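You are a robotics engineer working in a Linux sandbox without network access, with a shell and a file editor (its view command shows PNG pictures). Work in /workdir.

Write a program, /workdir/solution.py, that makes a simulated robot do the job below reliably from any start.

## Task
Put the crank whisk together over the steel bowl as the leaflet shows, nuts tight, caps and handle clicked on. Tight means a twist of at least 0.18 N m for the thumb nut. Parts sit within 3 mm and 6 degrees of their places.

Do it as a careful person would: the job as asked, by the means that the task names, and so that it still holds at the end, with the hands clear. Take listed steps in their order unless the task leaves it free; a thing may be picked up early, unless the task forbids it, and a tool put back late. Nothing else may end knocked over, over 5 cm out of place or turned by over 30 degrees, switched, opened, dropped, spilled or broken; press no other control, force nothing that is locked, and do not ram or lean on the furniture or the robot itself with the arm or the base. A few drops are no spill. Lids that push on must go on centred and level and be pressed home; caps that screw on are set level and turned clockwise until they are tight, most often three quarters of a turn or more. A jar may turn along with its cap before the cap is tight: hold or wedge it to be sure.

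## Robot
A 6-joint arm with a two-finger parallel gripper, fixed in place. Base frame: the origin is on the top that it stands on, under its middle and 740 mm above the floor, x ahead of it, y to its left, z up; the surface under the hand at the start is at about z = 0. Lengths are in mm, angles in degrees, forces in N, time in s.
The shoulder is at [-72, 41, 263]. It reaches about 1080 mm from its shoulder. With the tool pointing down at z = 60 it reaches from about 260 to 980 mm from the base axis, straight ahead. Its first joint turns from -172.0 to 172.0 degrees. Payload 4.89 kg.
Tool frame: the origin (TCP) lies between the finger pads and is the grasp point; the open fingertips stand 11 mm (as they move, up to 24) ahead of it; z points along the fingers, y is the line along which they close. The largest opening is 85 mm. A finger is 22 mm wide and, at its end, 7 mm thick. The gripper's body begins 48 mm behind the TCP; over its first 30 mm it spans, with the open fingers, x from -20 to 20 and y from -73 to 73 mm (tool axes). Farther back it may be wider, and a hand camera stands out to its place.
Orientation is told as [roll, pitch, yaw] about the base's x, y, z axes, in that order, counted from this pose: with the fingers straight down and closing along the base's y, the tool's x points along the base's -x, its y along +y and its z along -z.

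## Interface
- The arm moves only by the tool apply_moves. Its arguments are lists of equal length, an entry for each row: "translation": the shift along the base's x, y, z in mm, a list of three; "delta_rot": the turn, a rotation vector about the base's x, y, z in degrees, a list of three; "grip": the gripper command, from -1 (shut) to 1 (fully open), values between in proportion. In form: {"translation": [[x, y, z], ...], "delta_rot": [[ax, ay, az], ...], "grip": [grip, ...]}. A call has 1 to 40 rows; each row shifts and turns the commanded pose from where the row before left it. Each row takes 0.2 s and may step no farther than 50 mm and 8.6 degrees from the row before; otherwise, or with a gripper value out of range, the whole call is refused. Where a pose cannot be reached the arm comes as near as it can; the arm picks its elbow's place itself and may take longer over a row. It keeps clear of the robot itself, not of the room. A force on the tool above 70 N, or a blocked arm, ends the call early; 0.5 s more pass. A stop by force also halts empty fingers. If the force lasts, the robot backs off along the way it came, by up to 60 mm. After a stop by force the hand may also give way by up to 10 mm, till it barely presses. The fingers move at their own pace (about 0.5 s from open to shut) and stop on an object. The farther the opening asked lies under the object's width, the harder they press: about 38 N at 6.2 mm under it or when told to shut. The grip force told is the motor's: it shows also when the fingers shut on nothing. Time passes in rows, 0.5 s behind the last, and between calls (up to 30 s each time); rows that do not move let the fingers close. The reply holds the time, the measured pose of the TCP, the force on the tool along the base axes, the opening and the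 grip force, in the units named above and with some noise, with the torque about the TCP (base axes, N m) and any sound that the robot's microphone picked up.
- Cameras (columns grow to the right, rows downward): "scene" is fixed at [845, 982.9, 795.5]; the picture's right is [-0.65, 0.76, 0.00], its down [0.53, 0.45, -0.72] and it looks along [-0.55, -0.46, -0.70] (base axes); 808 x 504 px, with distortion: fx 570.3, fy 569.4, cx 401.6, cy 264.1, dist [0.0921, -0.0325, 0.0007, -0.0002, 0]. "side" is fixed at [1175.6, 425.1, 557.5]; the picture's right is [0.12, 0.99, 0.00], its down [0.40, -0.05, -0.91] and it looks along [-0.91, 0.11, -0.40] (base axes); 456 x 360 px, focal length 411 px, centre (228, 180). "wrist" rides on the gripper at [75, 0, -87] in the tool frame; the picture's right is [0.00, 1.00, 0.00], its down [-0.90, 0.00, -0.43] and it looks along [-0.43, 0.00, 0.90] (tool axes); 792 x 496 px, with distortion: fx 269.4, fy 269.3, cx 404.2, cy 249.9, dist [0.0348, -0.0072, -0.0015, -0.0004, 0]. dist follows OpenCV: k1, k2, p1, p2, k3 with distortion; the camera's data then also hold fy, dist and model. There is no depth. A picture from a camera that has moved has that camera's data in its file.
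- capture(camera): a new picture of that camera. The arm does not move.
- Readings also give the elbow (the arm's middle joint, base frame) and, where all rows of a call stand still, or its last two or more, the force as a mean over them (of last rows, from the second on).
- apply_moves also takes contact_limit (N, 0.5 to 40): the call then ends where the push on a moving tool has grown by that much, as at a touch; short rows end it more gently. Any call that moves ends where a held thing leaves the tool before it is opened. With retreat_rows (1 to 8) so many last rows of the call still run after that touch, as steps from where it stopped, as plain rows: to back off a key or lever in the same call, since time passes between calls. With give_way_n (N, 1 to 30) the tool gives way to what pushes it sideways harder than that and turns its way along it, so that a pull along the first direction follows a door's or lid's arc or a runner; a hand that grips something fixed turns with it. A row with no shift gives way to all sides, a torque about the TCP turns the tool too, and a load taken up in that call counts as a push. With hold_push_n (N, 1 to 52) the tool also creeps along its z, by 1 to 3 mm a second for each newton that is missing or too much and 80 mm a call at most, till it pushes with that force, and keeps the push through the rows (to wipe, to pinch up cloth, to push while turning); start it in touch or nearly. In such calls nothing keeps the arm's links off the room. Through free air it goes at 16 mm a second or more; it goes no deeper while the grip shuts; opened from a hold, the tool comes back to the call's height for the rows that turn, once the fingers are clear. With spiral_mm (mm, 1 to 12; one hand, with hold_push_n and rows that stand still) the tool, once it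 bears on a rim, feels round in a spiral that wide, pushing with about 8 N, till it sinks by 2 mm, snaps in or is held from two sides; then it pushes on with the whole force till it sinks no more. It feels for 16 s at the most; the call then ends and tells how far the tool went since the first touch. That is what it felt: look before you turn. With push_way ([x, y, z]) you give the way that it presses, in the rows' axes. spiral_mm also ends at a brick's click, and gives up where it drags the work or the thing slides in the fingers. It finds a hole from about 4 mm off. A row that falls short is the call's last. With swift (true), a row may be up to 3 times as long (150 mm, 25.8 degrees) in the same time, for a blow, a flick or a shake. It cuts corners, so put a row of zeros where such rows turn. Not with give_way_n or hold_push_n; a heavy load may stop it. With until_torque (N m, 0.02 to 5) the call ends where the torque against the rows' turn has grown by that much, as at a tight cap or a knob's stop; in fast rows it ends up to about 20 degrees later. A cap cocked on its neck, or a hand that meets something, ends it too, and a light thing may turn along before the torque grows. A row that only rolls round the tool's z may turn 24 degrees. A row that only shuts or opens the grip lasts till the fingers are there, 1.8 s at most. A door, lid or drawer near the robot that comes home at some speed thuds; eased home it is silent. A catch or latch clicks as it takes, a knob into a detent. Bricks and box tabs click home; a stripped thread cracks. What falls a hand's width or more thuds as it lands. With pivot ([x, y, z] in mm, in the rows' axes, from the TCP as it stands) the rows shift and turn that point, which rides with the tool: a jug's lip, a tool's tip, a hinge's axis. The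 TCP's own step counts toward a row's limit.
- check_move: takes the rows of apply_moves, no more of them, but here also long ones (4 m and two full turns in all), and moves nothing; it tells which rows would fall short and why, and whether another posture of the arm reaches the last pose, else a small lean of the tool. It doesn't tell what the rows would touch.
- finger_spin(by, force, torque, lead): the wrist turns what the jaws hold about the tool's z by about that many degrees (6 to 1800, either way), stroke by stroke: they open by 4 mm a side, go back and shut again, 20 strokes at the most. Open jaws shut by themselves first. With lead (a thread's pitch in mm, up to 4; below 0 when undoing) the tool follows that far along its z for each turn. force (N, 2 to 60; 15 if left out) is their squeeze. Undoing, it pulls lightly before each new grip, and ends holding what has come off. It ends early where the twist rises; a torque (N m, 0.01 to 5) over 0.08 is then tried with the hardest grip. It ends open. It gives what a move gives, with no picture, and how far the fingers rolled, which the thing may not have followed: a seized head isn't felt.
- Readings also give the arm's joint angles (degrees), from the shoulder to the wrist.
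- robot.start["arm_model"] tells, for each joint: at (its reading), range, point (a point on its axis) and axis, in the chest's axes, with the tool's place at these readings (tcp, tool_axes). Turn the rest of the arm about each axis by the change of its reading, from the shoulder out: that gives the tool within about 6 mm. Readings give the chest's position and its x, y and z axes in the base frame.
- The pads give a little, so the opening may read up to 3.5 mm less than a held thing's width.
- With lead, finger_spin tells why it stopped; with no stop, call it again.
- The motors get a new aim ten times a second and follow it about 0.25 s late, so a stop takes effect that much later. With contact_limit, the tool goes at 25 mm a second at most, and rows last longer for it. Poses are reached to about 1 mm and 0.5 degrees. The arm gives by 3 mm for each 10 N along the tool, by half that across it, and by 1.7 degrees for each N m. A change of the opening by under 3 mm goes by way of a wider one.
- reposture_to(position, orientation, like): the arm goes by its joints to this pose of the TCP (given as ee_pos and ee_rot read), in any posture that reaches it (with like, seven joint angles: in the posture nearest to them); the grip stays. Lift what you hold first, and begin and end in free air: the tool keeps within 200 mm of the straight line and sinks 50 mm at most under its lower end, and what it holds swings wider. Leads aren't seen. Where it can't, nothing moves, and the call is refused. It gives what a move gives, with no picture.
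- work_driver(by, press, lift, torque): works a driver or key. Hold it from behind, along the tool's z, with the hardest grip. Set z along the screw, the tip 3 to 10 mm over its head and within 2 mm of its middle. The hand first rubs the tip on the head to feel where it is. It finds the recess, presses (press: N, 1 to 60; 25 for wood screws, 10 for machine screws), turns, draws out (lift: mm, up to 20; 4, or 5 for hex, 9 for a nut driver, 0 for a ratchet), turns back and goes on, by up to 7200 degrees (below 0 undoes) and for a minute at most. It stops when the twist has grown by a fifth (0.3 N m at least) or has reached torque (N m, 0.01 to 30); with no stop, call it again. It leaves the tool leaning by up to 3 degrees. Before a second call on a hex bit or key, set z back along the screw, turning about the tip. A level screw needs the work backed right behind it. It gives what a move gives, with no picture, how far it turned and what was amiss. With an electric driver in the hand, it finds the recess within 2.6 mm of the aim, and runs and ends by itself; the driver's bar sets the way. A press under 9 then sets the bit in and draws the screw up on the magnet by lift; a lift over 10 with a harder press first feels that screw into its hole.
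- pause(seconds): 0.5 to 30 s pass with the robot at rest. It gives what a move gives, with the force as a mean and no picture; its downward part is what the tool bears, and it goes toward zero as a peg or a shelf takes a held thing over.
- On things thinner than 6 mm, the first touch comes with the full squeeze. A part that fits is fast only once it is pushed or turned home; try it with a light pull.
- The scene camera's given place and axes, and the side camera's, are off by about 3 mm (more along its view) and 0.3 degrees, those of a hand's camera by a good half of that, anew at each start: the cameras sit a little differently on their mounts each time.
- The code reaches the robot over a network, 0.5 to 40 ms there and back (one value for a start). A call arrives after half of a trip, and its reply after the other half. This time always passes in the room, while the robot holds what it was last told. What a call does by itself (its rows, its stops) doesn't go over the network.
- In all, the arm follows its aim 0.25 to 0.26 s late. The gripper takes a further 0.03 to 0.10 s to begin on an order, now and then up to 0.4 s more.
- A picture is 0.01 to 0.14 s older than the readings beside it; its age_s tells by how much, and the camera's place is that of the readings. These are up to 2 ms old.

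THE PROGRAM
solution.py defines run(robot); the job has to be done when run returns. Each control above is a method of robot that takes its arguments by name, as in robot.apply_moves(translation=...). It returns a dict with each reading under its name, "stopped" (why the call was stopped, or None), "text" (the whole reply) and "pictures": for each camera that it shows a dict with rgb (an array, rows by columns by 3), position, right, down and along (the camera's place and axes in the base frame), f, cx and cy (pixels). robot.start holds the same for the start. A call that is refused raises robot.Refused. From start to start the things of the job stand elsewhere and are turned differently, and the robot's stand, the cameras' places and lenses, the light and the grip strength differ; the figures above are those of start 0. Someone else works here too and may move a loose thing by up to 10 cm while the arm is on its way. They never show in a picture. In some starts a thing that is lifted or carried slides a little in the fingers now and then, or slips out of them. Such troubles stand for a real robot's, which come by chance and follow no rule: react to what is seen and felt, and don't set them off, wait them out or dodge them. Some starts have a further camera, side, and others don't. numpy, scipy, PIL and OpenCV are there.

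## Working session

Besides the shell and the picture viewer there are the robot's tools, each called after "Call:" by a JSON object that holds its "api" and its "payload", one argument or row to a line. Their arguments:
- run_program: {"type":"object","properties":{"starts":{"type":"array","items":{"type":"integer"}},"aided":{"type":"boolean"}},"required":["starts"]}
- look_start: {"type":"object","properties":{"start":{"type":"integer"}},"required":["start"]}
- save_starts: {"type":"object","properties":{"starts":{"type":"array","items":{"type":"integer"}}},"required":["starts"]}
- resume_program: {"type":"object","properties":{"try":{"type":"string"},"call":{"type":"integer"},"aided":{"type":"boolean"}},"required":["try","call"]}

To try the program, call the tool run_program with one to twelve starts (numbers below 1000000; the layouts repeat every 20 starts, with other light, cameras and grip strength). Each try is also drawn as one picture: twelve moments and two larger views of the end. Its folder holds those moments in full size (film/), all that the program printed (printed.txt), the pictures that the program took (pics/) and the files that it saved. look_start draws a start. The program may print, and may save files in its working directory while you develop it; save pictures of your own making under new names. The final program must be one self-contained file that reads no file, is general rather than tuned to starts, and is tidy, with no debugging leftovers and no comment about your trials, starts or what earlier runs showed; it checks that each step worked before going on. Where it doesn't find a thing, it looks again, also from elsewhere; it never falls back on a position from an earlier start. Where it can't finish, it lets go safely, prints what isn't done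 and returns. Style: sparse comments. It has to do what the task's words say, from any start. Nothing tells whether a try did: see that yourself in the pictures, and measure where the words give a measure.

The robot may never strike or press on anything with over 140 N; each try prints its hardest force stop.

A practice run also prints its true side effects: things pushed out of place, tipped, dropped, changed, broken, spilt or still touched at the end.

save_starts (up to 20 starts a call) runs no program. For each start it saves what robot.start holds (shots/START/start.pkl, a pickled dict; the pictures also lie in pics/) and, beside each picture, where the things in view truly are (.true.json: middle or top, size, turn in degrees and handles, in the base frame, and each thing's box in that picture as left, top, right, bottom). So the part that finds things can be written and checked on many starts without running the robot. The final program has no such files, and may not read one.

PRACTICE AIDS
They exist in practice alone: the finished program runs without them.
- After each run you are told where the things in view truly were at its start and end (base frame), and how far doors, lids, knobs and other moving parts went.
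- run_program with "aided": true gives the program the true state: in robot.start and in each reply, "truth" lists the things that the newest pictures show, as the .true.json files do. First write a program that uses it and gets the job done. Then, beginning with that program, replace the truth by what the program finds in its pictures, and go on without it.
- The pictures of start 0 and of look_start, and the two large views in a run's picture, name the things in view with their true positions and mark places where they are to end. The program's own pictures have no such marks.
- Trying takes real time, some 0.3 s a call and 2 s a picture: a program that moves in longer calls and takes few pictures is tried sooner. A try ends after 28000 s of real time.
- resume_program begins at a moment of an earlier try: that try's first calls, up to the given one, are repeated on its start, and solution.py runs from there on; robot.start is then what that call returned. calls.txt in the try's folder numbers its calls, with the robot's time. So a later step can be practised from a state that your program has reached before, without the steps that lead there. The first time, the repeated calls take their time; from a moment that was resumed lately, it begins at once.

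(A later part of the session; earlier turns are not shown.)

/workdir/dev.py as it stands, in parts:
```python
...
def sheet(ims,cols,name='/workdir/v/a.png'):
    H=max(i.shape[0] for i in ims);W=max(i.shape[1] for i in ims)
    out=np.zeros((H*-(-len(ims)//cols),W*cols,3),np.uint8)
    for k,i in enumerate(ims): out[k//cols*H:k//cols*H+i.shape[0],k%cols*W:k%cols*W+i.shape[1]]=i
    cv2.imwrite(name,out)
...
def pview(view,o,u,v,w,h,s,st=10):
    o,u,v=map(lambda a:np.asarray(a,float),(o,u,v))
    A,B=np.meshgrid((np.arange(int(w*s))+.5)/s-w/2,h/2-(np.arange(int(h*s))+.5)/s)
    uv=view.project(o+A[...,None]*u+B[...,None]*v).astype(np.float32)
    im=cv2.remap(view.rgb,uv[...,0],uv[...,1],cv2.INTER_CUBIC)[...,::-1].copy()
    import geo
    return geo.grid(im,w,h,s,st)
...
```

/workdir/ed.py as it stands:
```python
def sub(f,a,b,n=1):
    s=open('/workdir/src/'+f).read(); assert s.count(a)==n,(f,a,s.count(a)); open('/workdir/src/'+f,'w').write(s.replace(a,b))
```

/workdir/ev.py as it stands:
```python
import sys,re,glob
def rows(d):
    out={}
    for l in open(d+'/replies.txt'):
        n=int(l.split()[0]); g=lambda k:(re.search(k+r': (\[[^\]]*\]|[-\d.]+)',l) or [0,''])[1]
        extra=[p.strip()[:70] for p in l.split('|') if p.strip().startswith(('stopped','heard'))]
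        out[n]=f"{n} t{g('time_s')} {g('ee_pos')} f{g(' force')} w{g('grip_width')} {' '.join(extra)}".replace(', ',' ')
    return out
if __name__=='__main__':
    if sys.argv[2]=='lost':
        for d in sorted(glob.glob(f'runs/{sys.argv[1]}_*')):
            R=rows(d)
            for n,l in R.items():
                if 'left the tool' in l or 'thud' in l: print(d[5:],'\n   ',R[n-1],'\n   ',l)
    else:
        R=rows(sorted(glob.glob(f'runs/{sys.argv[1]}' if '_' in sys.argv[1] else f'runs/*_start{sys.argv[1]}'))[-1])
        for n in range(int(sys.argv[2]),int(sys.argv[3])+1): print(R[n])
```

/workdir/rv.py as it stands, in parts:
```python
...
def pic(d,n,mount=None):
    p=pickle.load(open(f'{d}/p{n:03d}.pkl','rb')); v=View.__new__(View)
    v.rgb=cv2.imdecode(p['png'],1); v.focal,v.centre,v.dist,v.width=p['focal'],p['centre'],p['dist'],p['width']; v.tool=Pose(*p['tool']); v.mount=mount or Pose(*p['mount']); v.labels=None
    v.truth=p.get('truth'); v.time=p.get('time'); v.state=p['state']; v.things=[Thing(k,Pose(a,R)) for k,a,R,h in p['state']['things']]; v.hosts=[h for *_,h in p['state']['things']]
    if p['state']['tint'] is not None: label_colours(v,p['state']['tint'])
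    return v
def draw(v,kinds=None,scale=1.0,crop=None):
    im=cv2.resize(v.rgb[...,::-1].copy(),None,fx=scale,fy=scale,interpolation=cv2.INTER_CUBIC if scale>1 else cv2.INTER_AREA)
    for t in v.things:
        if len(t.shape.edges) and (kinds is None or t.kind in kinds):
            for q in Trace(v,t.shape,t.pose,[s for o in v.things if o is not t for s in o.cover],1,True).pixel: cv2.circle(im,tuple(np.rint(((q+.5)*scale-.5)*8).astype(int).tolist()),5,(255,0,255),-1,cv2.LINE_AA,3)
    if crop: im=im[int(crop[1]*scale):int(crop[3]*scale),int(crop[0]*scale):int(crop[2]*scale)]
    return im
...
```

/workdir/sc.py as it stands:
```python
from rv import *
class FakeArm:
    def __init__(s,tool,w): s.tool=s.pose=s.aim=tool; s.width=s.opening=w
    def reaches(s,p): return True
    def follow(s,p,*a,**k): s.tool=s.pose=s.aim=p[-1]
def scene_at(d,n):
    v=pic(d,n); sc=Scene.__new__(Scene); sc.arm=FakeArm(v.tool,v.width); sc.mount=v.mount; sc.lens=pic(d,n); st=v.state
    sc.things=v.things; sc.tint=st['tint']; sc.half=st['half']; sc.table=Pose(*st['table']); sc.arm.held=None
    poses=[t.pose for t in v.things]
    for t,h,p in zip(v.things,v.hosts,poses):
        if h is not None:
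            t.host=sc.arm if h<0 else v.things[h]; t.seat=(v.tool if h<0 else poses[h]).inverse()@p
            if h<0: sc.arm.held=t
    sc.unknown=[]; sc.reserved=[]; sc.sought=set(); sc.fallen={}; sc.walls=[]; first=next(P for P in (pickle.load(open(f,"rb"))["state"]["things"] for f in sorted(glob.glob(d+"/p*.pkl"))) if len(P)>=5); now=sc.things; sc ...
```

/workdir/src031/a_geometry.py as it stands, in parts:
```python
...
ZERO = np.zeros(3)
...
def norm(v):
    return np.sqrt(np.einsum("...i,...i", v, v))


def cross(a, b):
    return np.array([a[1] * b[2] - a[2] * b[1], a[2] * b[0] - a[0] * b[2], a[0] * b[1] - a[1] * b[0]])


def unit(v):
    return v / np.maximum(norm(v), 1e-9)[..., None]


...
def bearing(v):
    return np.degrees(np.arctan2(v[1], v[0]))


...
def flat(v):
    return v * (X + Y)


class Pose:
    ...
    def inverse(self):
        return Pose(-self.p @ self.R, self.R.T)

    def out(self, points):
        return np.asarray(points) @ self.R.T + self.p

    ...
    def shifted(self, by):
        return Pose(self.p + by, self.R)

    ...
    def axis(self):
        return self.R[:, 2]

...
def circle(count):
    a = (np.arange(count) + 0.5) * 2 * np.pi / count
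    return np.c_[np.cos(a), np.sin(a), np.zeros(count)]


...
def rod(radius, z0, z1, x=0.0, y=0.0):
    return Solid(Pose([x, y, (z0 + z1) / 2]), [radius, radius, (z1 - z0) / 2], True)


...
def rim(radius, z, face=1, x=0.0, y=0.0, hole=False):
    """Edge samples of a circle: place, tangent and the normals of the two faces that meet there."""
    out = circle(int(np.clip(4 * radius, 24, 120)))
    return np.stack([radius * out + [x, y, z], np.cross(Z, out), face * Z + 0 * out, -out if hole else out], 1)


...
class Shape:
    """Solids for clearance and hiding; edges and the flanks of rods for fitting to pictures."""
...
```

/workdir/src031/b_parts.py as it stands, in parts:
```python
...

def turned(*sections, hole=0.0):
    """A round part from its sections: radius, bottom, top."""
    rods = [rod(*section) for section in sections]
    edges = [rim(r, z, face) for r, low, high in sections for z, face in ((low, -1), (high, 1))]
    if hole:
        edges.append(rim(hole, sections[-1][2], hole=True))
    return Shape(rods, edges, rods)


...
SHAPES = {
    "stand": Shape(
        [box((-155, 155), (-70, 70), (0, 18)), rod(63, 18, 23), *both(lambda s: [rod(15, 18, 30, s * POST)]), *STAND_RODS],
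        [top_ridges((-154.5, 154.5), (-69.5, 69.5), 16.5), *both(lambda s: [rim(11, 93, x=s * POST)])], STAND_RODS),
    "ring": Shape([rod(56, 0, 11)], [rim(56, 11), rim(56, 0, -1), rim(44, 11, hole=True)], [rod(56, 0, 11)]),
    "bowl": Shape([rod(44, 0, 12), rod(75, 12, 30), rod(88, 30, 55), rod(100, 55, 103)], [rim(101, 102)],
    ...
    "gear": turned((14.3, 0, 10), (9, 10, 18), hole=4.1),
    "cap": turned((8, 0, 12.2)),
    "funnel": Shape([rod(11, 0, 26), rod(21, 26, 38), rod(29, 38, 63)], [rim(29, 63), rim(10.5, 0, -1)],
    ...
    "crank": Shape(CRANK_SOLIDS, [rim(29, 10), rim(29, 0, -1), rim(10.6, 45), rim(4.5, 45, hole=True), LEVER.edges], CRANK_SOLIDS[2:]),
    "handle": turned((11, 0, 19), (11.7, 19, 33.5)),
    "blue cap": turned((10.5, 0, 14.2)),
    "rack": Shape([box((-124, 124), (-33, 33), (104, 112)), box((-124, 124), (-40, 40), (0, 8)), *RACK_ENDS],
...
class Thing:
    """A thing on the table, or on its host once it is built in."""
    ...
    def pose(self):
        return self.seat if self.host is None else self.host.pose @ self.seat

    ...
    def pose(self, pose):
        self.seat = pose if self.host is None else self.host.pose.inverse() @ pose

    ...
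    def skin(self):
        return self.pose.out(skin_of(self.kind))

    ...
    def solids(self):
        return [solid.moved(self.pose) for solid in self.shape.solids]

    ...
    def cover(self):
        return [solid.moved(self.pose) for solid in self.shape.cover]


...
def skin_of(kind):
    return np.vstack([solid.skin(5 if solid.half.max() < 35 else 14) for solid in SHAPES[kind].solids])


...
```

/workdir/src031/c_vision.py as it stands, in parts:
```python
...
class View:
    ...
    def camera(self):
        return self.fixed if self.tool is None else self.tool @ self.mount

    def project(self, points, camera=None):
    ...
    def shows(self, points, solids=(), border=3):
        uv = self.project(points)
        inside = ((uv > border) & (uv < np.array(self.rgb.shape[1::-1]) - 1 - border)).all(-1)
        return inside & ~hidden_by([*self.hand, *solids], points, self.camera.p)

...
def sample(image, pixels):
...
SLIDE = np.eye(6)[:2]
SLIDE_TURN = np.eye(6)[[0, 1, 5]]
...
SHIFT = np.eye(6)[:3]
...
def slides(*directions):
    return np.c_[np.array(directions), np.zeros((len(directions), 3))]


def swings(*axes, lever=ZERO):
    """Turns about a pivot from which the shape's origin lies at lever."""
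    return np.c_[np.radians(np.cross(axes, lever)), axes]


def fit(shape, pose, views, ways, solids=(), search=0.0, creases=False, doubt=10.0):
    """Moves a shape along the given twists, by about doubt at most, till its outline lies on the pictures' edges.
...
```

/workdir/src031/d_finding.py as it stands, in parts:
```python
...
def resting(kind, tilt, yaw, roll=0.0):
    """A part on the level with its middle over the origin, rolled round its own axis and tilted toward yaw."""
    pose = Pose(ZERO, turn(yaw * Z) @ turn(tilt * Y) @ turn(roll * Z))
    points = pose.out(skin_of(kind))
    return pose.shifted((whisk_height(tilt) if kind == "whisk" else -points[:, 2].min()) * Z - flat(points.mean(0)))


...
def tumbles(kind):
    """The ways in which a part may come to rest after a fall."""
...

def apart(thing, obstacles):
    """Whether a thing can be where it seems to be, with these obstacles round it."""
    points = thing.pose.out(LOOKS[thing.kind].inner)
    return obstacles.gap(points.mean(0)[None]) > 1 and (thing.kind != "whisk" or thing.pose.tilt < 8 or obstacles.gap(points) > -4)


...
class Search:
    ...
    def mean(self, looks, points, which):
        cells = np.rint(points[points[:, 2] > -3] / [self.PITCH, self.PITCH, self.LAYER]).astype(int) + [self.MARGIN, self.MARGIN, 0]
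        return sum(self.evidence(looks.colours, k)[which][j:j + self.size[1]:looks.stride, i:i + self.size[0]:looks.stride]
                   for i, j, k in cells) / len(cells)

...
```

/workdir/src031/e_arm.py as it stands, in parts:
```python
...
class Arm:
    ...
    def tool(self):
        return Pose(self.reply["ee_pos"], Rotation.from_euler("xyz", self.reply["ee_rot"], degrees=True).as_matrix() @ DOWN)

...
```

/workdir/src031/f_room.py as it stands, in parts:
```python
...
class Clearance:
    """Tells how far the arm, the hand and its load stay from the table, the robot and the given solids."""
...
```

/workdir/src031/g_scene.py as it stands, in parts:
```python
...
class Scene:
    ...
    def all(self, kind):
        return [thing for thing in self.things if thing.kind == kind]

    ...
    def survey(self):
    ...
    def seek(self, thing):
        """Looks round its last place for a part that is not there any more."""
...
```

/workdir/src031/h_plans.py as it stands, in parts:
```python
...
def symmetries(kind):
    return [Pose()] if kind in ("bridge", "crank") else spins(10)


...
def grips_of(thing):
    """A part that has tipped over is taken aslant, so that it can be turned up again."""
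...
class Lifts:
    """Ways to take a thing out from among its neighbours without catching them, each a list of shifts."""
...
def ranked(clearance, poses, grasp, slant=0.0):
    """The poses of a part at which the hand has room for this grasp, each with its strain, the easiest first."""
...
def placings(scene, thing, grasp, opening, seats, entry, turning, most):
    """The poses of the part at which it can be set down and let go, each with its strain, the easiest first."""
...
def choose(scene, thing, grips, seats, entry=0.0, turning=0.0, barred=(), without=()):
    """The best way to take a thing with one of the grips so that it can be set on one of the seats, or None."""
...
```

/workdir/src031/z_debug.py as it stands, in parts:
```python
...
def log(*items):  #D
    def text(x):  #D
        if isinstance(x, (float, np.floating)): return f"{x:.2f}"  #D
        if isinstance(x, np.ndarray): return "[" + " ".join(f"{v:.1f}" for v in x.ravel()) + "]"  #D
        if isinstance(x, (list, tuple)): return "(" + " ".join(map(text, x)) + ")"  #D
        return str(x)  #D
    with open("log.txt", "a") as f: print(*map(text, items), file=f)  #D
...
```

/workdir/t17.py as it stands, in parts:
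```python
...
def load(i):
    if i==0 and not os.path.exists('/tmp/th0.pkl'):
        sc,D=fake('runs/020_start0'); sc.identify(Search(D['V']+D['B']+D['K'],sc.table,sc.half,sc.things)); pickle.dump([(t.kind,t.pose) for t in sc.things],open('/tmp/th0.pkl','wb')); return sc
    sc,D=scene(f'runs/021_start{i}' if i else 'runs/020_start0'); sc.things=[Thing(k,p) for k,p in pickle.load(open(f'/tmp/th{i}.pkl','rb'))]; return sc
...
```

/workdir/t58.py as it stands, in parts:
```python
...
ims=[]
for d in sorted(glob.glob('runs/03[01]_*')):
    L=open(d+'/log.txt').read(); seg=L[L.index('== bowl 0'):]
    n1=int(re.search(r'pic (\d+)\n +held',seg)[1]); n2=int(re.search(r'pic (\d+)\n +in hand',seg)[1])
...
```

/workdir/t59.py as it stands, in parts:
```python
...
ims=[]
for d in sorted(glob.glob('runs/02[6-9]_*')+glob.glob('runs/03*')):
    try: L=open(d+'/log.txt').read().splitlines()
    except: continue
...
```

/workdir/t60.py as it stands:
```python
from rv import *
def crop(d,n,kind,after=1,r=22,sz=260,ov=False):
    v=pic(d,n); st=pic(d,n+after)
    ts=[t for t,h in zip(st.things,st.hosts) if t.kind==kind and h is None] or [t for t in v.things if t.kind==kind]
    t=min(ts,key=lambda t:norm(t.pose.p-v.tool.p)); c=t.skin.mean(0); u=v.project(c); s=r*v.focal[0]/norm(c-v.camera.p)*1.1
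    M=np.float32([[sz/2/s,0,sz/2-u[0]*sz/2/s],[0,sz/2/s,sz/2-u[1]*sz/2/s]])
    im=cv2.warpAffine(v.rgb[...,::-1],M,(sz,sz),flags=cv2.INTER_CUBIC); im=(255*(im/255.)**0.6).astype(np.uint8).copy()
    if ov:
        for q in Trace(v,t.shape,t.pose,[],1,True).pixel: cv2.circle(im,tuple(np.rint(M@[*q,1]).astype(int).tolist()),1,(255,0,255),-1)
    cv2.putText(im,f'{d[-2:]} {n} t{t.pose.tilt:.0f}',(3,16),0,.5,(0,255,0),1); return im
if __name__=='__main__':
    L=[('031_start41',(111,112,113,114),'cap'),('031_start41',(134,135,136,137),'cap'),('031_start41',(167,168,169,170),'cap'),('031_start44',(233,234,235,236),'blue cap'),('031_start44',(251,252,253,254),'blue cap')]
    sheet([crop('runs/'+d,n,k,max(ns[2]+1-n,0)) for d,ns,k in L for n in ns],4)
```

View /workdir/v/a.png

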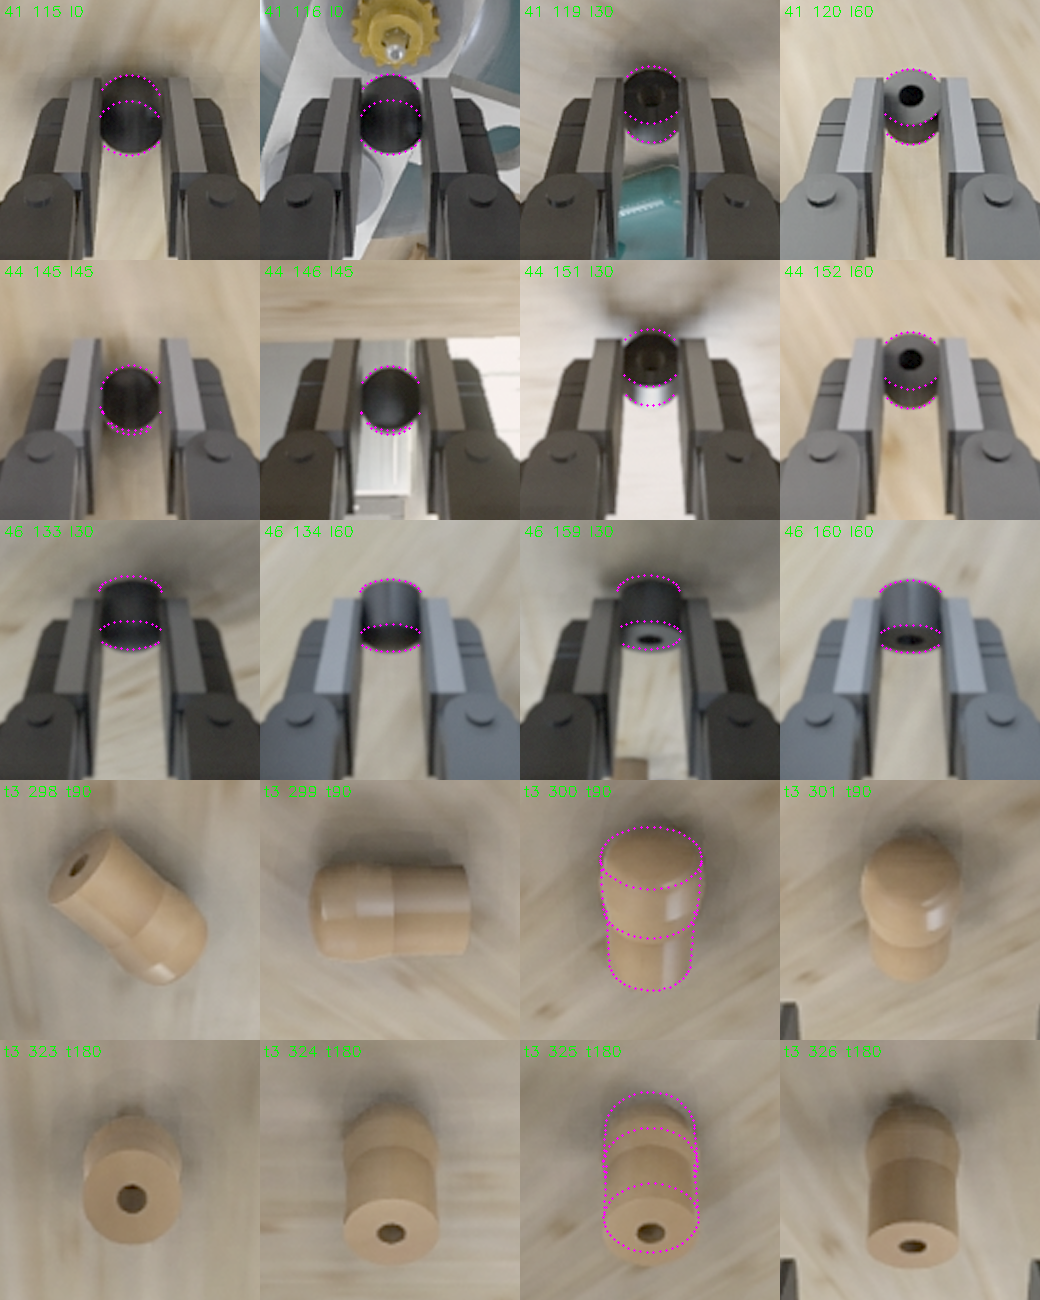

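```bash
cd /workdir
python3 - <<'E'
from ed import sub
sub('b_parts.py','''def turned(*sections, hole=0.0):
    """A round part from its sections: radius, bottom, top."""
    rods = [rod(*section) for section in sections]
    edges = [rim(r, z, face) for r, low, high in sections for z, face in ((low, -1), (high, 1))]
    if hole:
        edges.append(rim(hole, sections[-1][2], hole=True))
    return Shape(rods, edges, rods)
''','''def turned(*sections, hole=0.0, dome=0.0):
    """A round part from its sections (radius, bottom, top), with a hole in its top or a dome on it."""
    rods, top = [rod(*section) for section in sections], sections[-1][2]
    edges = [rim(r, z, face) for r, low, high in sections for z, face in ((low, -1), (high, 1))]
    if dome:
        return Shape([*rods, rod(3, top, top + dome)], edges, rods, rods)
    return Shape(rods, [*edges, rim(hole, top, hole=True)], rods)
''')
sub('b_parts.py','turned((8, 0, 12.2))','turned((8, 0, 12.2), dome=2.2)')
sub('b_parts.py','turned((11, 0, 19), (11.7, 19, 33.5))','turned((11, 0, 19), (11.7, 19, 33.5), dome=4)')
sub('b_parts.py','turned((10.5, 0, 14.2))','turned((10.5, 0, 14.2), dome=2.8)')
sub('d_finding.py','''def apart(thing, obstacles):''','''def bore_shown(kind, pose, views, solids):
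    """For a part with a blind bore: how plainly the views show a dark spot on its bottom and none on its top, from -1 to 1."""
    votes = []
    for view, (z, face) in itertools.product(views, ((0, -1), (skin_of(kind)[:, 2].max() - 1, 1))):
        end = pose.out(z * Z)
        if face * unit(view.camera.p - end) @ pose.axis > 0.3 and view.shows(end + face * pose.axis, solids):
            centres = z * Z + np.vstack([ZERO, 1.3 * circle(6)])[:, None]
            inner, outer = (np.log(sample(view.rgb, view.project(pose.out(centres + r * circle(10)))).mean(-1) + 6) for r in (1, 5.2))
            depth = (np.percentile(outer, 15, axis=1) - inner.mean(1)).max()
            votes.append(-face * np.clip(depth / 0.1 - 1, -1, 1))
    return np.mean(votes) if votes else 0.0


def apart(thing, obstacles):''')
E
cat > t62.py <<'E'
from t60 import *
import re
cases=[]
for d in sorted(glob.glob('runs/02[6-9]_*')+glob.glob('runs/03*')):
    try: L=open(d+'/log.txt').read().splitlines()
    except: continue
    last=0
    for i,l in enumerate(L):
        if l.startswith('   pic'): last=int(l.split()[1])
        m=re.match(r'  examine (cap|blue cap|handle) \(\((\S+) (\S+)\)',l)
        if m and float(m[3])>0.3: cases.append((d,last,m[1]))
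ims=[]
for d,n,kind in cases:
    V=[pic(d,k) for k in (n-2,n-1,n)]; v=V[-1]
    ts=[t for t,h in zip(v.things,v.hosts) if t.kind==kind and h is None]
    if not ts: continue
    t=min(ts,key=lambda t:norm(t.pose.p-v.tool.p)); cover=[s for o in v.things if o is not t for s in o.cover]
    place=flat(t.skin.mean(0))
    fits=[fit(t.shape,r.shifted(place),V,SLIDE_TURN,cover,8) for r in tumbles(kind)]
    sc=[(m+0.15*bore_shown(kind,p,V,cover),m,bore_shown(kind,p,V,cover),p) for p,m in fits]; sc.sort(key=lambda x:-x[0])
    b=sc[0]; o=next(x for x in sc if x[3].axis@b[3].axis<-0.7)
    print(d[5:],n,kind,f'tilt {b[3].tilt:.0f} m{b[1]:.2f} b{b[2]:.2f} | flipped m{o[1]:.2f} b{o[2]:.2f}',flush=True)
    # picture: view that faces the bottom most
    w=max(V,key=lambda v:-unit(v.camera.p-b[3].p)@b[3].axis if b[3].tilt>45 else unit(v.camera.p-b[3].p)@Z); c=b[3].out(7*Z); u=w.project(c); s=22*w.focal[0]/norm(c-w.camera.p); sz=130
    M=np.float32([[sz/2/s,0,sz/2-u[0]*sz/2/s],[0,sz/2/s,sz/2-u[1]*sz/2/s]])
    im=cv2.warpAffine(w.rgb[...,::-1],M,(sz,sz),flags=cv2.INTER_CUBIC); im=(255*(im/255.)**0.6).astype(np.uint8).copy()
    cv2.putText(im,f'{d[-2:]} {n} t{b[3].tilt:.0f}',(2,12),0,.4,(0,0,255),1); ims.append(im)
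sheet(ims,10)
E
time python3 t62.py
```

```text
027_start3 127 cap tilt 90 m0.80 b0.07 | flipped m0.79 b-1.00
027_start3 139 cap tilt 90 m0.82 b-0.02 | flipped m0.84 b-1.00
027_start3 145 cap tilt 180 m0.98 b1.00 | flipped m0.57 b-1.00
027_start3 156 cap tilt 180 m0.97 b1.00 | flipped m0.44 b-1.00
027_start3 172 cap tilt 90 m0.74 b-0.23 | flipped m0.74 b-1.00
027_start3 178 cap tilt 180 m0.98 b1.00 | flipped m0.56 b-1.00
027_start3 189 cap tilt 180 m0.97 b1.00 | flipped m0.59 b-1.00
027_start3 198 cap tilt 180 m0.97 b1.00 | flipped m0.51 b-1.00
027_start3 204 cap tilt 90 m0.75 b0.24 | flipped m0.75 b-1.00
027_start3 210 cap tilt 0 m0.95 b0.70 | flipped m0.52 b-0.59
027_start3 285 handle tilt 90 m0.29 b1.00 | flipped m0.33 b0.00
027_start3 300 handle tilt 90 m0.33 b1.00 | flipped m0.25 b0.00
027_start3 313 handle tilt 90 m0.47 b1.00 | flipped m0.37 b0.68
027_start3 319 handle tilt 90 m0.33 b0.00 | flipped m0.12 b0.35
027_start3 325 handle tilt 180 m0.54 b1.00 | flipped m0.23 b-1.00
027_start3 331 handle tilt 90 m0.55 b1.00 | flipped m0.23 b1.00
027_start3 337 handle tilt 0 m0.60 b1.00 | flipped m0.32 b-1.00
027_start3 350 blue cap tilt 0 m0.93 b1.00 | flipped m0.46 b-1.00
027_start4 22 cap tilt 180 m0.50 b0.00 | flipped m0.41 b0.00
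030_start20 100 cap tilt 90 m0.76 b-0.21 | flipped m0.76 b-1.00
030_start20 110 cap tilt 90 m0.81 b1.00 | flipped m0.81 b-1.00
030_start20 123 cap tilt 90 m0.88 b-0.14 | flipped m0.85 b-1.00
030_start20 129 cap tilt 0 m0.99 b1.00 | flipped m0.49 b-1.00
030_start34 111 cap tilt 180 m0.90 b1.00 | flipped m0.43 b-1.00
030_start34 121 cap tilt 180 m0.97 b1.00 | flipped m0.41 b-1.00
030_start34 127 cap tilt 90 m0.82 b0.10 | flipped m0.80 b-1.00
030_start34 140 cap tilt 180 m0.88 b1.00 | flipped m0.43 b-1.00
030_start34 153 cap tilt 180 m0.93 b1.00 | flipped m0.47 b-1.00
030_start34 164 cap tilt 180 m0.96 b1.00 | flipped m0.44 b-1.00
030_start34 180 cap tilt 0 m0.98 b0.91 | flipped m0.40 b-0.96
031_start41 113 cap tilt 90 m0.73 b1.00 | flipped m0.74 b-1.00
031_start41 130 cap tilt 90 m0.80 b0.50 | flipped m0.79 b-0.58
031_start41 136 cap tilt 180 m0.89 b1.00 | flipped m0.55 b-1.00
031_start41 144 cap tilt 180 m0.97 b1.00 | flipped m0.47 b-1.00
031_start41 150 cap tilt 90 m0.83 b0.41 | flipped m0.85 b-1.00
031_start41 156 cap tilt 180 m0.95 b1.00 | flipped m0.55 b-1.00
031_start41 169 cap tilt 0 m0.98 b0.98 | flipped m0.39 b-0.57
031_start44 110 cap tilt 0 m0.76 b1.00 | flipped m0.41 b-1.00
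031_start44 117 cap tilt 0 m0.59 b0.98 | flipped m0.43 b-1.00
031_start44 124 cap tilt 0 m0.72 b1.00 | flipped m0.49 b-0.95
031_start44 131 cap tilt 0 m0.58 b1.00 | flipped m0.35 b-0.99
031_start44 143 cap tilt 0 m0.97 b0.88 | flipped m0.40 b-0.86
031_start44 149 cap tilt 90 m0.78 b-0.60 | flipped m0.78 b-1.00
031_start44 162 cap tilt 90 m0.90 b0.46 | flipped m0.89 b-0.92
031_start44 168 cap tilt 180 m0.98 b1.00 | flipped m0.42 b-1.00
031_start44 174 cap tilt 180 m0.97 b1.00 | flipped m0.56 b-1.00
031_start44 180 cap tilt 90 m0.77 b0.80 | flipped m0.74 b-0.93
031_start44 186 cap tilt 0 m0.91 b0.65 | flipped m0.47 b-0.95
031_start44 229 blue cap tilt 180 m0.96 b1.00 | flipped m0.33 b-1.00
031_start44 235 blue cap tilt 90 m0.77 b0.82 | flipped m0.78 b-0.33
031_start44 241 blue cap tilt 180 m0.87 b1.00 | flipped m0.37 b-1.00
031_start44 247 blue cap tilt 90 m0.76 b1.00 | flipped m0.76 b-1.00
031_start44 253 blue cap tilt 0 m0.93 b1.00 | flipped m0.41 b-1.00
031_start46 27 cap tilt 90 m0.25 b1.00 | flipped m0.14 b1.00
031_start46 116 cap tilt 0 m0.37 b1.00 | flipped m0.30 b-1.00
031_start46 131 cap tilt 0 m0.97 b0.56 | flipped m0.39 b-0.50
031_start46 137 cap tilt 90 m0.73 b0.47 | flipped m0.70 b-0.78
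031_start46 143 cap tilt 180 m0.70 b1.00 | flipped m0.50 b-1.00
031_start46 154 cap tilt 180 m0.74 b1.00 | flipped m0.55 b-1.00
031_start46 170 cap tilt 90 m0.87 b0.67 | flipped m0.86 b-1.00
031_start46 176 cap tilt 180 m0.92 b1.00 | flipped m0.38 b-1.00
031_start46 188 cap tilt 90 m0.87 b-0.31 | flipped m0.87 b-1.00
031_start46 194 cap tilt 180 m0.91 b1.00 | flipped m0.43 b-1.00
031_start46 200 cap tilt 180 m0.86 b1.00 | flipped m0.38 b-1.00
031_start46 206 cap tilt 90 m0.72 b1.00 | flipped m0.70 b-1.00
031_start46 212 cap tilt 90 m0.75 b1.00 | flipped m0.73 b-1.00
031_start46 218 cap tilt 90 m0.72 b-1.00 | flipped m0.27 b0.77
031_start46 231 cap tilt 180 m0.93 b1.00 | flipped m0.33 b-1.00
031_start46 237 cap tilt 90 m0.69 b0.84 | flipped m0.70 b-1.00
031_start46 243 cap tilt 0 m0.96 b0.73 | flipped m0.50 b-0.63
real	4m46.166s
user	4m4.759s
sys	0m41.546s
```

View /workdir/v/a.png

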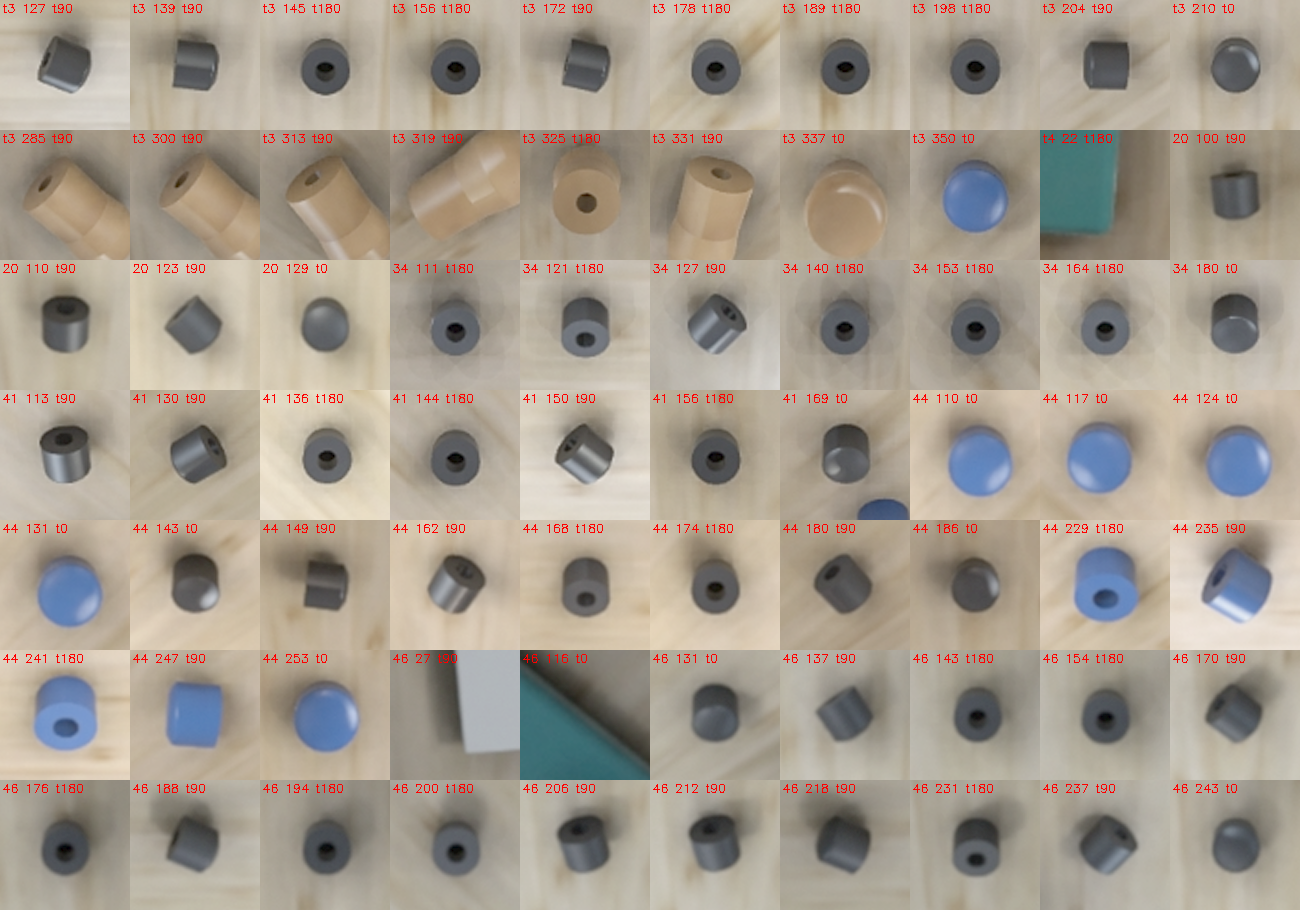

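```bash
cd /workdir && cat > t63.py <<'E'
from t60 import *
d='runs/027_start3'; data=[]
for n in (300,313,319,325,331,337):
    V=[pic(d,k) for k in (n-2,n-1,n)]; v=V[-1]
    t=[t for t,h in zip(v.things,v.hosts) if t.kind=='handle'][0]; place=flat(t.skin.mean(0))
    fits=[fit(t.shape,r.shifted(place),V,SLIDE_TURN,[],8) for r in tumbles('handle')]
    p=max(fits,key=lambda f:f[1]+0.15*bore_shown('handle',f[0],V,[]))[0]
    p=fit(t.shape,p,V,np.r_[SHIFT,swings(X,Y,Z)],[],3)[0]; data.append((V,p)); print(n,p.tilt,p.p[2])
ims=[]
for V,p in data[:3]+data[4:5]:
    w=min(V,key=lambda v:abs(unit(v.camera.p-p.p)@p.axis)); s=unit(w.camera.p-p.p); side=unit(cross(p.axis,s))
    ims.append(pview(w,p.out(18*Z),p.axis,side,56,40,10,5))
sheet(ims,2)
E
python3 t63.py
```

```text
300 85.79022743394583 10.589843695643168
313 83.72075143053634 10.185979316079464
319 89.36949026585323 11.454692413178568
325 179.14055078144295 38.15768095590386
331 84.02374299675378 10.136730882075364
337 0.5668869243227189 0.7592300212812284
```

View /workdir/v/a.png

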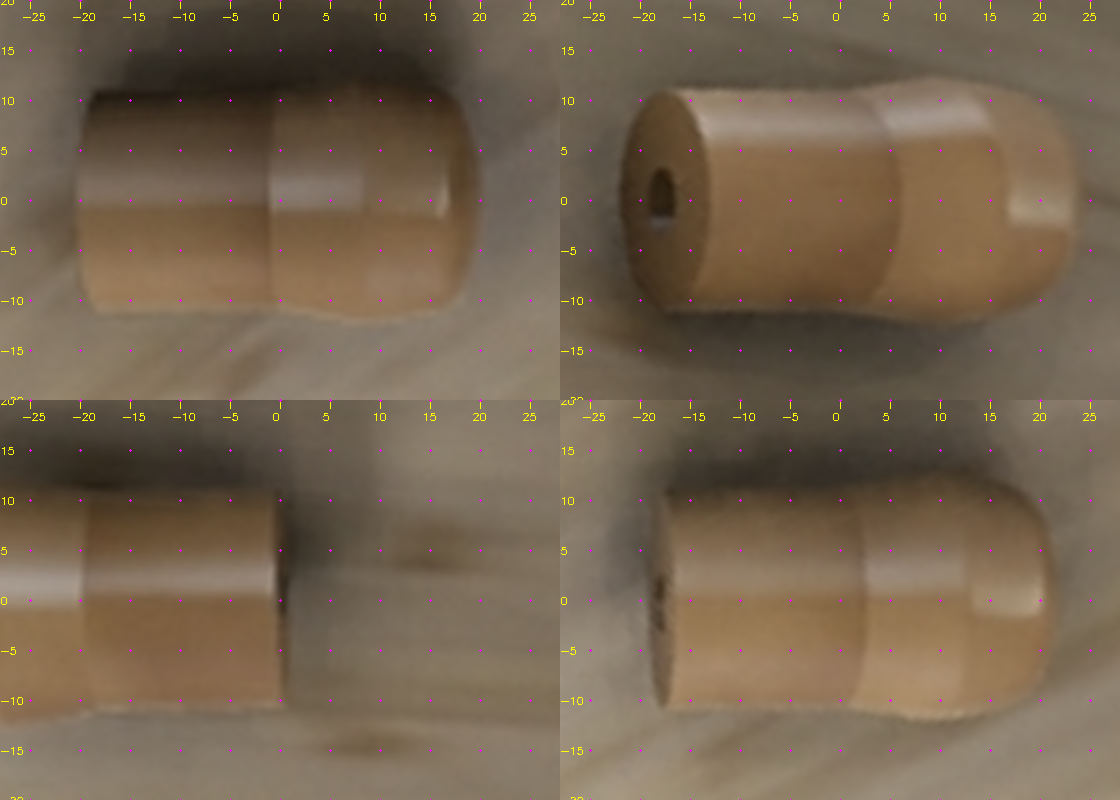

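```bash
cd /workdir && cat > t64.py <<'E'
from sc import *
d='runs/031_start42'
sc,v=scene_at(d,38); 
if not sc.all('bowl'): sc.things.append(Thing('bowl',Pose([384,-96,18])))
b=sc.all('bowl')[0]; print(b.pose.p,[(t.kind,t.host and t.host.kind) for t in sc.things][:7])
V=[pic(d,n) for n in (32,33,34)]; cover=sc.cover(b)
import time; t0=time.time()
fits=[fit(b.shape,resting('bowl',t,y).shifted([384,-96,18]),V,SLIDE,cover,14,True) for t in (0,6,12,18) for y in (range(0,360,30) if t else [0])]
fits.sort(key=lambda f:-f[1]); print([(round(p.tilt),round(bearing(p.axis)),round(m,2)) for p,m in fits[:5]],time.time()-t0)
for p,m in fits[:3]:
    for k in range(2):
        p,m=fit(b.shape,p,V,np.r_[SHIFT,swings(X,Y,lever=-100*p.axis)],cover,4,True); print(p.tilt,bearing(p.axis),p.p,p.out(51.5*Z),m)
stand=sc.all('stand')[0]; goal=stand.pose@Pose(18*Z)
for pose in (Pose([384,-96,18]),p):
    b.pose=pose
    L=Lifts(b,[o for o in sc.things if o is not b]); print('lifts',list(L)[:2],L.least)
    pl=choose(sc,b,grips_of(b),[goal],12); print(pl and (pl.cost,pl.lift))
    g=grips_of(b)[0]; op=Clearance(sc.solids(b),g.opening); r=ranked(op,[b.pose@s for s in symmetries('bowl')],g.tool); print(len(r),len(placings(sc,b,g.tool,12,[goal],12,0,2)))
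V[1].things=[b]; sheet([draw(V[1]) ],1)
E
python3 t64.py
```

```text
[384. -96.  18.] [('stand', None), ('bridge', None), ('leaflet', None), ('rack', None), ('funnel', None), ('ring', 'stand'), ('crank', None)]
[(12, 30, np.float64(0.55)), (18, 30, np.float64(0.36)), (6, 60, np.float64(0.36)), (6, 30, np.float64(0.36)), (12, 0, np.float64(0.33))] 9.194125413894653
13.695528275247751 21.422104105846007 [ 366.14 -103.14   29.59] [377.49 -98.69  79.63] 0.7289670014581761
13.699596188034278 21.407532721086817 [ 366.13 -103.15   29.6 ] [377.49 -98.69  79.64] 0.7273457599621193
15.019230521516452 24.85050051831353 [ 366.09 -102.87   29.25] [378.2  -97.26  78.99] 0.5079210123265755
13.947386098591807 22.469591867178753 [ 366.02 -103.29   29.77] [377.49 -98.55  79.76] 0.6230979216198961
6.991729170272252 47.39044667178422 [ 372.61 -104.28   23.41] [376.85 -99.67  74.52] 0.38007818871729243
8.304957488513303 36.7435991688785 [ 371.07 -104.17   24.04] [377.03 -99.72  75.  ] 0.4194468969489609
lifts [] -1.2
None
23 2
lifts [[array([ 0.,  0., 40.])], [array([14.,  0., 12.]), array([14.,  0., 70.])]] -6.553609085083008
(np.float64(1.3271795888932678), [array([ 0.,  0., 40.])])
23 2
```

```bash
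cd /workdir && cat t42.py; cat > t65.py <<'E'
import glob,re,pickle,numpy as np
from ev import rows
out=[]
for d in sorted(glob.glob('runs/02[3-9]_*')+glob.glob('runs/03*')):
    try: R=rows(d); L=open(d+'/log.txt').read().splitlines(); st=pickle.load(open(sorted(glob.glob(d+'/p*.pkl'))[-1],'rb'))['state']
    except Exception as e: continue
    S=[a for k,a,_,h in st['things'] if k=='stand']
    if not S: continue
    P={n:(float(re.search(r't([\d.]+)',l)[1]),np.array(re.search(r'\[([^\]]*)\]',l)[1].split(),float),float(re.search(r' w([-\d.]+)',l)[1])) for n,l in R.items() if re.search(r' w([-\d.]+)',l)}
    kinds=[l.split('the ')[1].split(' slipped')[0] for l in L if l.startswith('TROUBLE') and 'slipped' in l]
    ev=[n for n in P if n-1 in P and ((P[n][2]<0.6 and 1.5<P[n-1][2] and n-2 in P and abs(P[n-2][2]-P[n-1][2])<60 and np.linalg.norm(P[n][1]-P[n-1][1])>1.5 and P[n][0]-P[n-1][0]>0.5 and P[n-1][2]<62 and np.linalg.norm(P[n][1]-P[n-1][1])>3))]
    for i,n in enumerate(ev):
        a,b=P[n-1],P[n]
        print(d[5:],n,kinds[i] if len(kinds)==len(ev) else '?',f'dt{b[0]-a[0]:.1f} moved {np.linalg.norm(b[1]-a[1]):.0f} from stand {np.linalg.norm((a[1]-S[0])[:2]):.0f}->{np.linalg.norm((b[1]-S[0])[:2]):.0f} z {a[1][2]:.0f}->{b[1][2]:.0f}','LEFT' if 'left the' in R[n] else '')
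E
python3 t65.py
```

```text
from rv import *
import re
for d in sorted(glob.glob('runs/02[3-9]_*')+glob.glob('runs/0[3-9]*_*')):
    if len(sys.argv)>1 and not d[5:].startswith(sys.argv[1]): continue
    L=open(d+'/log.txt').read().splitlines(); R=open(d+'/replies.txt').read().splitlines(); n=0
    for i,l in enumerate(L):
        m=re.match(r'\s+pic (\d+)',l)
        if m: n=int(m[1])
        if 'slipped out' in l:
            kind=l.split('the ')[1].split(' slipped')[0]
            c=next((int(x.split()[2]) for x in L[max(i-2,0):i] if '! call' in x),None)
            g=lambda r:np.array(eval(re.search(r'ee_pos: (\[[^\]]*\])',r)[1]))
            pos=g(R[c-1]) if c else None; 
            try:
                a=pickle.load(open(f'{d}/p{n:03d}.pkl','rb')); b=pickle.load(open(f'{d}/p{n+3:03d}.pkl','rb'))
                A={(t['name'],*t['centre']) for t in a['truth']}
                new=[(t['name'][:14],t['centre'],t['tilt']) for t in b['truth'] if (t['name'],*t['centre']) not in A and pos is not None and norm(flat(np.array(t['centre'])-pos))<200 and kind.split()[-1] in t['name']]
            except Exception as e: new=e
            print(d[5:],kind,'tcp',pos,'from',None if not c else round(norm(g(R[c-2])-pos)),new)
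023_start0 46 ring dt3.4 moved 185 from stand 240->84 z 100->101 
023_start1 39 bowl dt3.0 moved 98 from stand 512->499 z 174->271 LEFT
023_start1 87 spacer dt2.9 moved 102 from stand 280->254 z 113->212 LEFT
023_start1 248 nut dt5.3 moved 350 from stand 419->130 z 98->241 LEFT
023_start1 496 cap dt5.9 moved 439 from stand 493->97 z 96->284 LEFT
023_start14 278 nut dt4.9 moved 69 from stand 305->305 z 28->97 LEFT
023_start14 385 nut dt2.6 moved 34 from stand 304->305 z 98->64 LEFT
023_start2 61 spacer dt3.4 moved 145 from stand 438->370 z 112->232 LEFT
023_start3 26 ring dt3.6 moved 45 from stand 264->264 z 31->75 LEFT
023_start4 441 blue cap dt3.9 moved 51 from stand 368->368 z 28->79 LEFT
023_start4 708 blue cap dt6.3 moved 336 from stand 2->292 z 266->103 LEFT
023_start9 217 whisk dt4.2 moved 54 from stand 405->406 z 39->92 LEFT
025_start0 32 ring dt1.9 moved 20 from stand 242->224 z 100->100 LEFT
025_start0 326 cap dt5.4 moved 335 from stand 388->192 z 97->112 LEFT
025_start13 142 nut dt4.2 moved 60 from stand 341->342 z 30->90 LEFT
025_start13 155 nut dt3.4 moved 192 from stand 342->262 z 97->98 LEFT
025_start13 326 whisk dt3.9 moved 159 from stand 768->660 z 106->136 LEFT
025_start16 221 nut dt2.2 moved 24 from stand 535->535 z 28->52 LEFT
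025_start17 230 gear dt3.7 moved 219 from stand 252->235 z 95->95 LEFT
025_start18 225 gear dt5.2 moved 213 from stand 222->157 z 96->159 LEFT
025_start2 118 bridge dt3.8 moved 52 from stand 219->218 z 56->108 LEFT
025_start7 93 spacer dt4.4 moved 70 from stand 355->355 z 43->114 
025_start7 347 crank dt5.4 moved 68 from stand 252->252 z 27->95 LEFT
027_start16 128 ? dt5.7 moved 335 from stand 384->177 z 84->136 LEFT
027_start3 124 bridge dt2.5 moved 147 from stand 165->123 z 94->234 LEFT
027_start3 250 gear dt6.6 moved 121 from stand 213->316 z 68->70 LEFT
027_start3 299 cap dt6.3 moved 119 from stand 178->284 z 66->64 LEFT
027_start3 323 cap dt4.4 moved 13 from stand 375->362 z 67->68 LEFT
027_start4 187 nut dt9.2 moved 586 from stand 233->372 z 67->102 LEFT
027_start4 199 nut dt3.4 moved 39 from stand 209->209 z 29->67 LEFT
028_start15 50 ? dt3.9 moved 25 from stand 111->135 z 142->150 LEFT
028_start15 59 ? dt4.0 moved 24 from stand 115->137 z 142->152 LEFT
028_start15 68 ? dt3.8 moved 24 from stand 119->142 z 142->151 LEFT
028_start15 79 ? dt3.8 moved 24 from stand 124->146 z 142->150 LEFT
030_start20 276 cap dt3.4 moved 214 from stand 275->229 z 66->66 LEFT
030_start20 382 crank dt4.2 moved 151 from stand 497->395 z 82->184 LEFT
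030_start34 154 nut dt3.7 moved 173 from stand 264->182 z 68->122 LEFT
030_start34 303 cap dt4.4 moved 305 from stand 425->224 z 67->67 LEFT
031_start41 159 nut dt4.7 moved 347 from stand 466->221 z 67->67 LEFT
031_start41 249 whisk dt3.5 moved 59 from stand 373->373 z 48->107 
031_start41 320 cap dt3.2 moved 39 from stand 230->230 z 26->65 LEFT
031_start41 391 cap dt4.5 moved 337 from stand 488->215 z 68->151 LEFT
031_start41 450 cap dt4.6 moved 340 from stand 43->322 z 227->60 LEFT
031_start41 503 crank dt2.9 moved 128 from stand 391->291 z 81->81 LEFT
031_start42 62 bowl dt14.2 moved 9 from stand 109->114 z 126->120 
031_start44 228 whisk dt4.5 moved 67 from stand 474->474 z 40->107 
031_start44 382 cap dt4.0 moved 302 from stand 338->362 z 98->62 LEFT
031_start44 600 blue cap dt2.9 moved 37 from stand 302->302 z 28->64 LEFT
```

```bash
cd /workdir && for k in bowl ring; do echo $k; grep -h "measure $k" runs/03[01]*/log.txt | awk '{print $(NF-1)}' | sort -n | tr '\n' ' '; echo; done; cat > t66.py <<'E'
from rv import *
import re,time
for d in sorted(glob.glob('runs/03[01]_*')):
    L=open(d+'/log.txt').read(); seg=L[L.index('== bowl 0'):]
    n1=int(re.search(r'pic (\d+)\n +held',seg)[1]); n2=int(re.search(r'pic (\d+)\n +in hand',seg)[1])
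    v2=pic(d,n2); b=[t for t in v2.things if t.kind=='bowl'][0]; seat=v2.tool.inverse()@b.pose
    s=d[-2:]
    for n in (n1,n2):
        v=pic(d,n); pose=v.tool@seat; lever=pose.p-v.tool.p; out=unit(flat(lever))
        for ways in (np.r_[swings(Z,lever=lever),slides(Z),swings(X,Y,lever=lever)],):
            p,m=fit(SHAPES['bowl'],pose,[v],ways,[],5,True,6)
            s+=f" | m{m:.2f} tilt{p.tilt:.1f} d{p.p-pose.p}"
    print(s)
E
python3 t66.py
```

```text
bowl
0.16 0.50 0.51 0.52 0.53 0.54 0.55 0.55 0.55 0.55 0.56 0.56 0.57 0.57 0.57 0.59 0.60 0.60 0.61 0.62 0.62 0.62 0.62 0.62 0.62 0.62 0.63 0.63 0.64 0.64 0.65 0.65 0.65 0.65 0.66 0.66 0.66 0.66 0.67 0.67 0.68 0.69 0.69 0.70 0.70 0.70 0.72 0.73 0.73 0.73 0.73 0.74 0.74 0.75 0.75 0.76 0.78 0.83 0.85 
ring
0.53 0.53 0.55 0.56 0.56 0.56 0.56 0.56 0.56 0.57 0.57 0.57 0.58 0.60 0.62 0.64 0.67 0.67 0.71 0.74 0.76 
20 | m0.78 tilt0.4 d[-1.18  2.72  2.  ] | m0.79 tilt0.1 d[1.19 0.24 1.85]
24 | m0.62 tilt1.0 d[-0.45  0.71  3.03] | m0.74 tilt0.5 d[ 0.35 -1.52  2.12]
27 | m0.77 tilt0.2 d[ 0.03 -0.47  3.96] | m0.71 tilt0.6 d[ 0.24 -0.25  3.63]
30 | m0.78 tilt0.3 d[ 0.51 -1.03  1.41] | m0.91 tilt0.3 d[-1.61  0.08  0.46]
31 | m0.51 tilt1.2 d[1.82 1.37 3.71] | m0.65 tilt0.4 d[ 0.22 -0.92  2.49]
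32 | m0.84 tilt0.6 d[1.31 2.2  3.03] | m0.73 tilt0.2 d[ 0.48 -1.1   1.62]
34 | m0.70 tilt0.5 d[-0.17 -0.05  2.62] | m0.78 tilt0.3 d[-0.07 -0.53  2.79]
35 | m0.88 tilt0.6 d[ 2.15 -1.71  2.62] | m0.74 tilt0.7 d[-0.94 -1.38  2.05]
36 | m0.74 tilt0.5 d[0.95 0.57 2.96] | m0.82 tilt0.0 d[-0.06  0.11  2.7 ]
39 | m0.72 tilt0.3 d[-0.16 -2.7   3.4 ] | m0.70 tilt0.5 d[-1.84 -0.01  1.75]
40 | m0.51 tilt0.3 d[-0.45  1.16  3.86] | m0.72 tilt0.6 d[2.26 0.44 2.35]
41 | m0.69 tilt0.7 d[-0.2  -0.03  2.52] | m0.73 tilt0.5 d[0.34 0.38 2.55]
42 | m0.19 tilt1.4 d[-4.34 -7.16 -0.61] | m0.32 tilt0.7 d[ 1.77 -5.   -2.79]
43 | m0.76 tilt0.8 d[ 1.83 -0.19  2.81] | m0.81 tilt0.3 d[ 1.   -1.21  2.05]
44 | m0.65 tilt0.5 d[-0.03  0.09  2.27] | m0.77 tilt1.3 d[-0.73 -1.5   0.25]
45 | m0.62 tilt0.5 d[2.36 2.5  4.34] | m0.72 tilt0.2 d[ 1.76 -1.45  4.35]
46 | m0.80 tilt0.7 d[ 2.26 -1.17  3.41] | m0.79 tilt0.7 d[ 0.31 -1.53  3.79]
47 | m0.77 tilt0.4 d[-1.61 -0.44  2.73] | m0.74 tilt0.2 d[-1.3  -0.22  3.25]
48 | m0.64 tilt0.5 d[-0.02  3.46  2.18] | m0.66 tilt0.9 d[3.36 2.15 2.73]
49 | m0.77 tilt0.1 d[ 0.39 -0.34  1.33] | m0.73 tilt0.4 d[-1.56  0.28  0.83]
```

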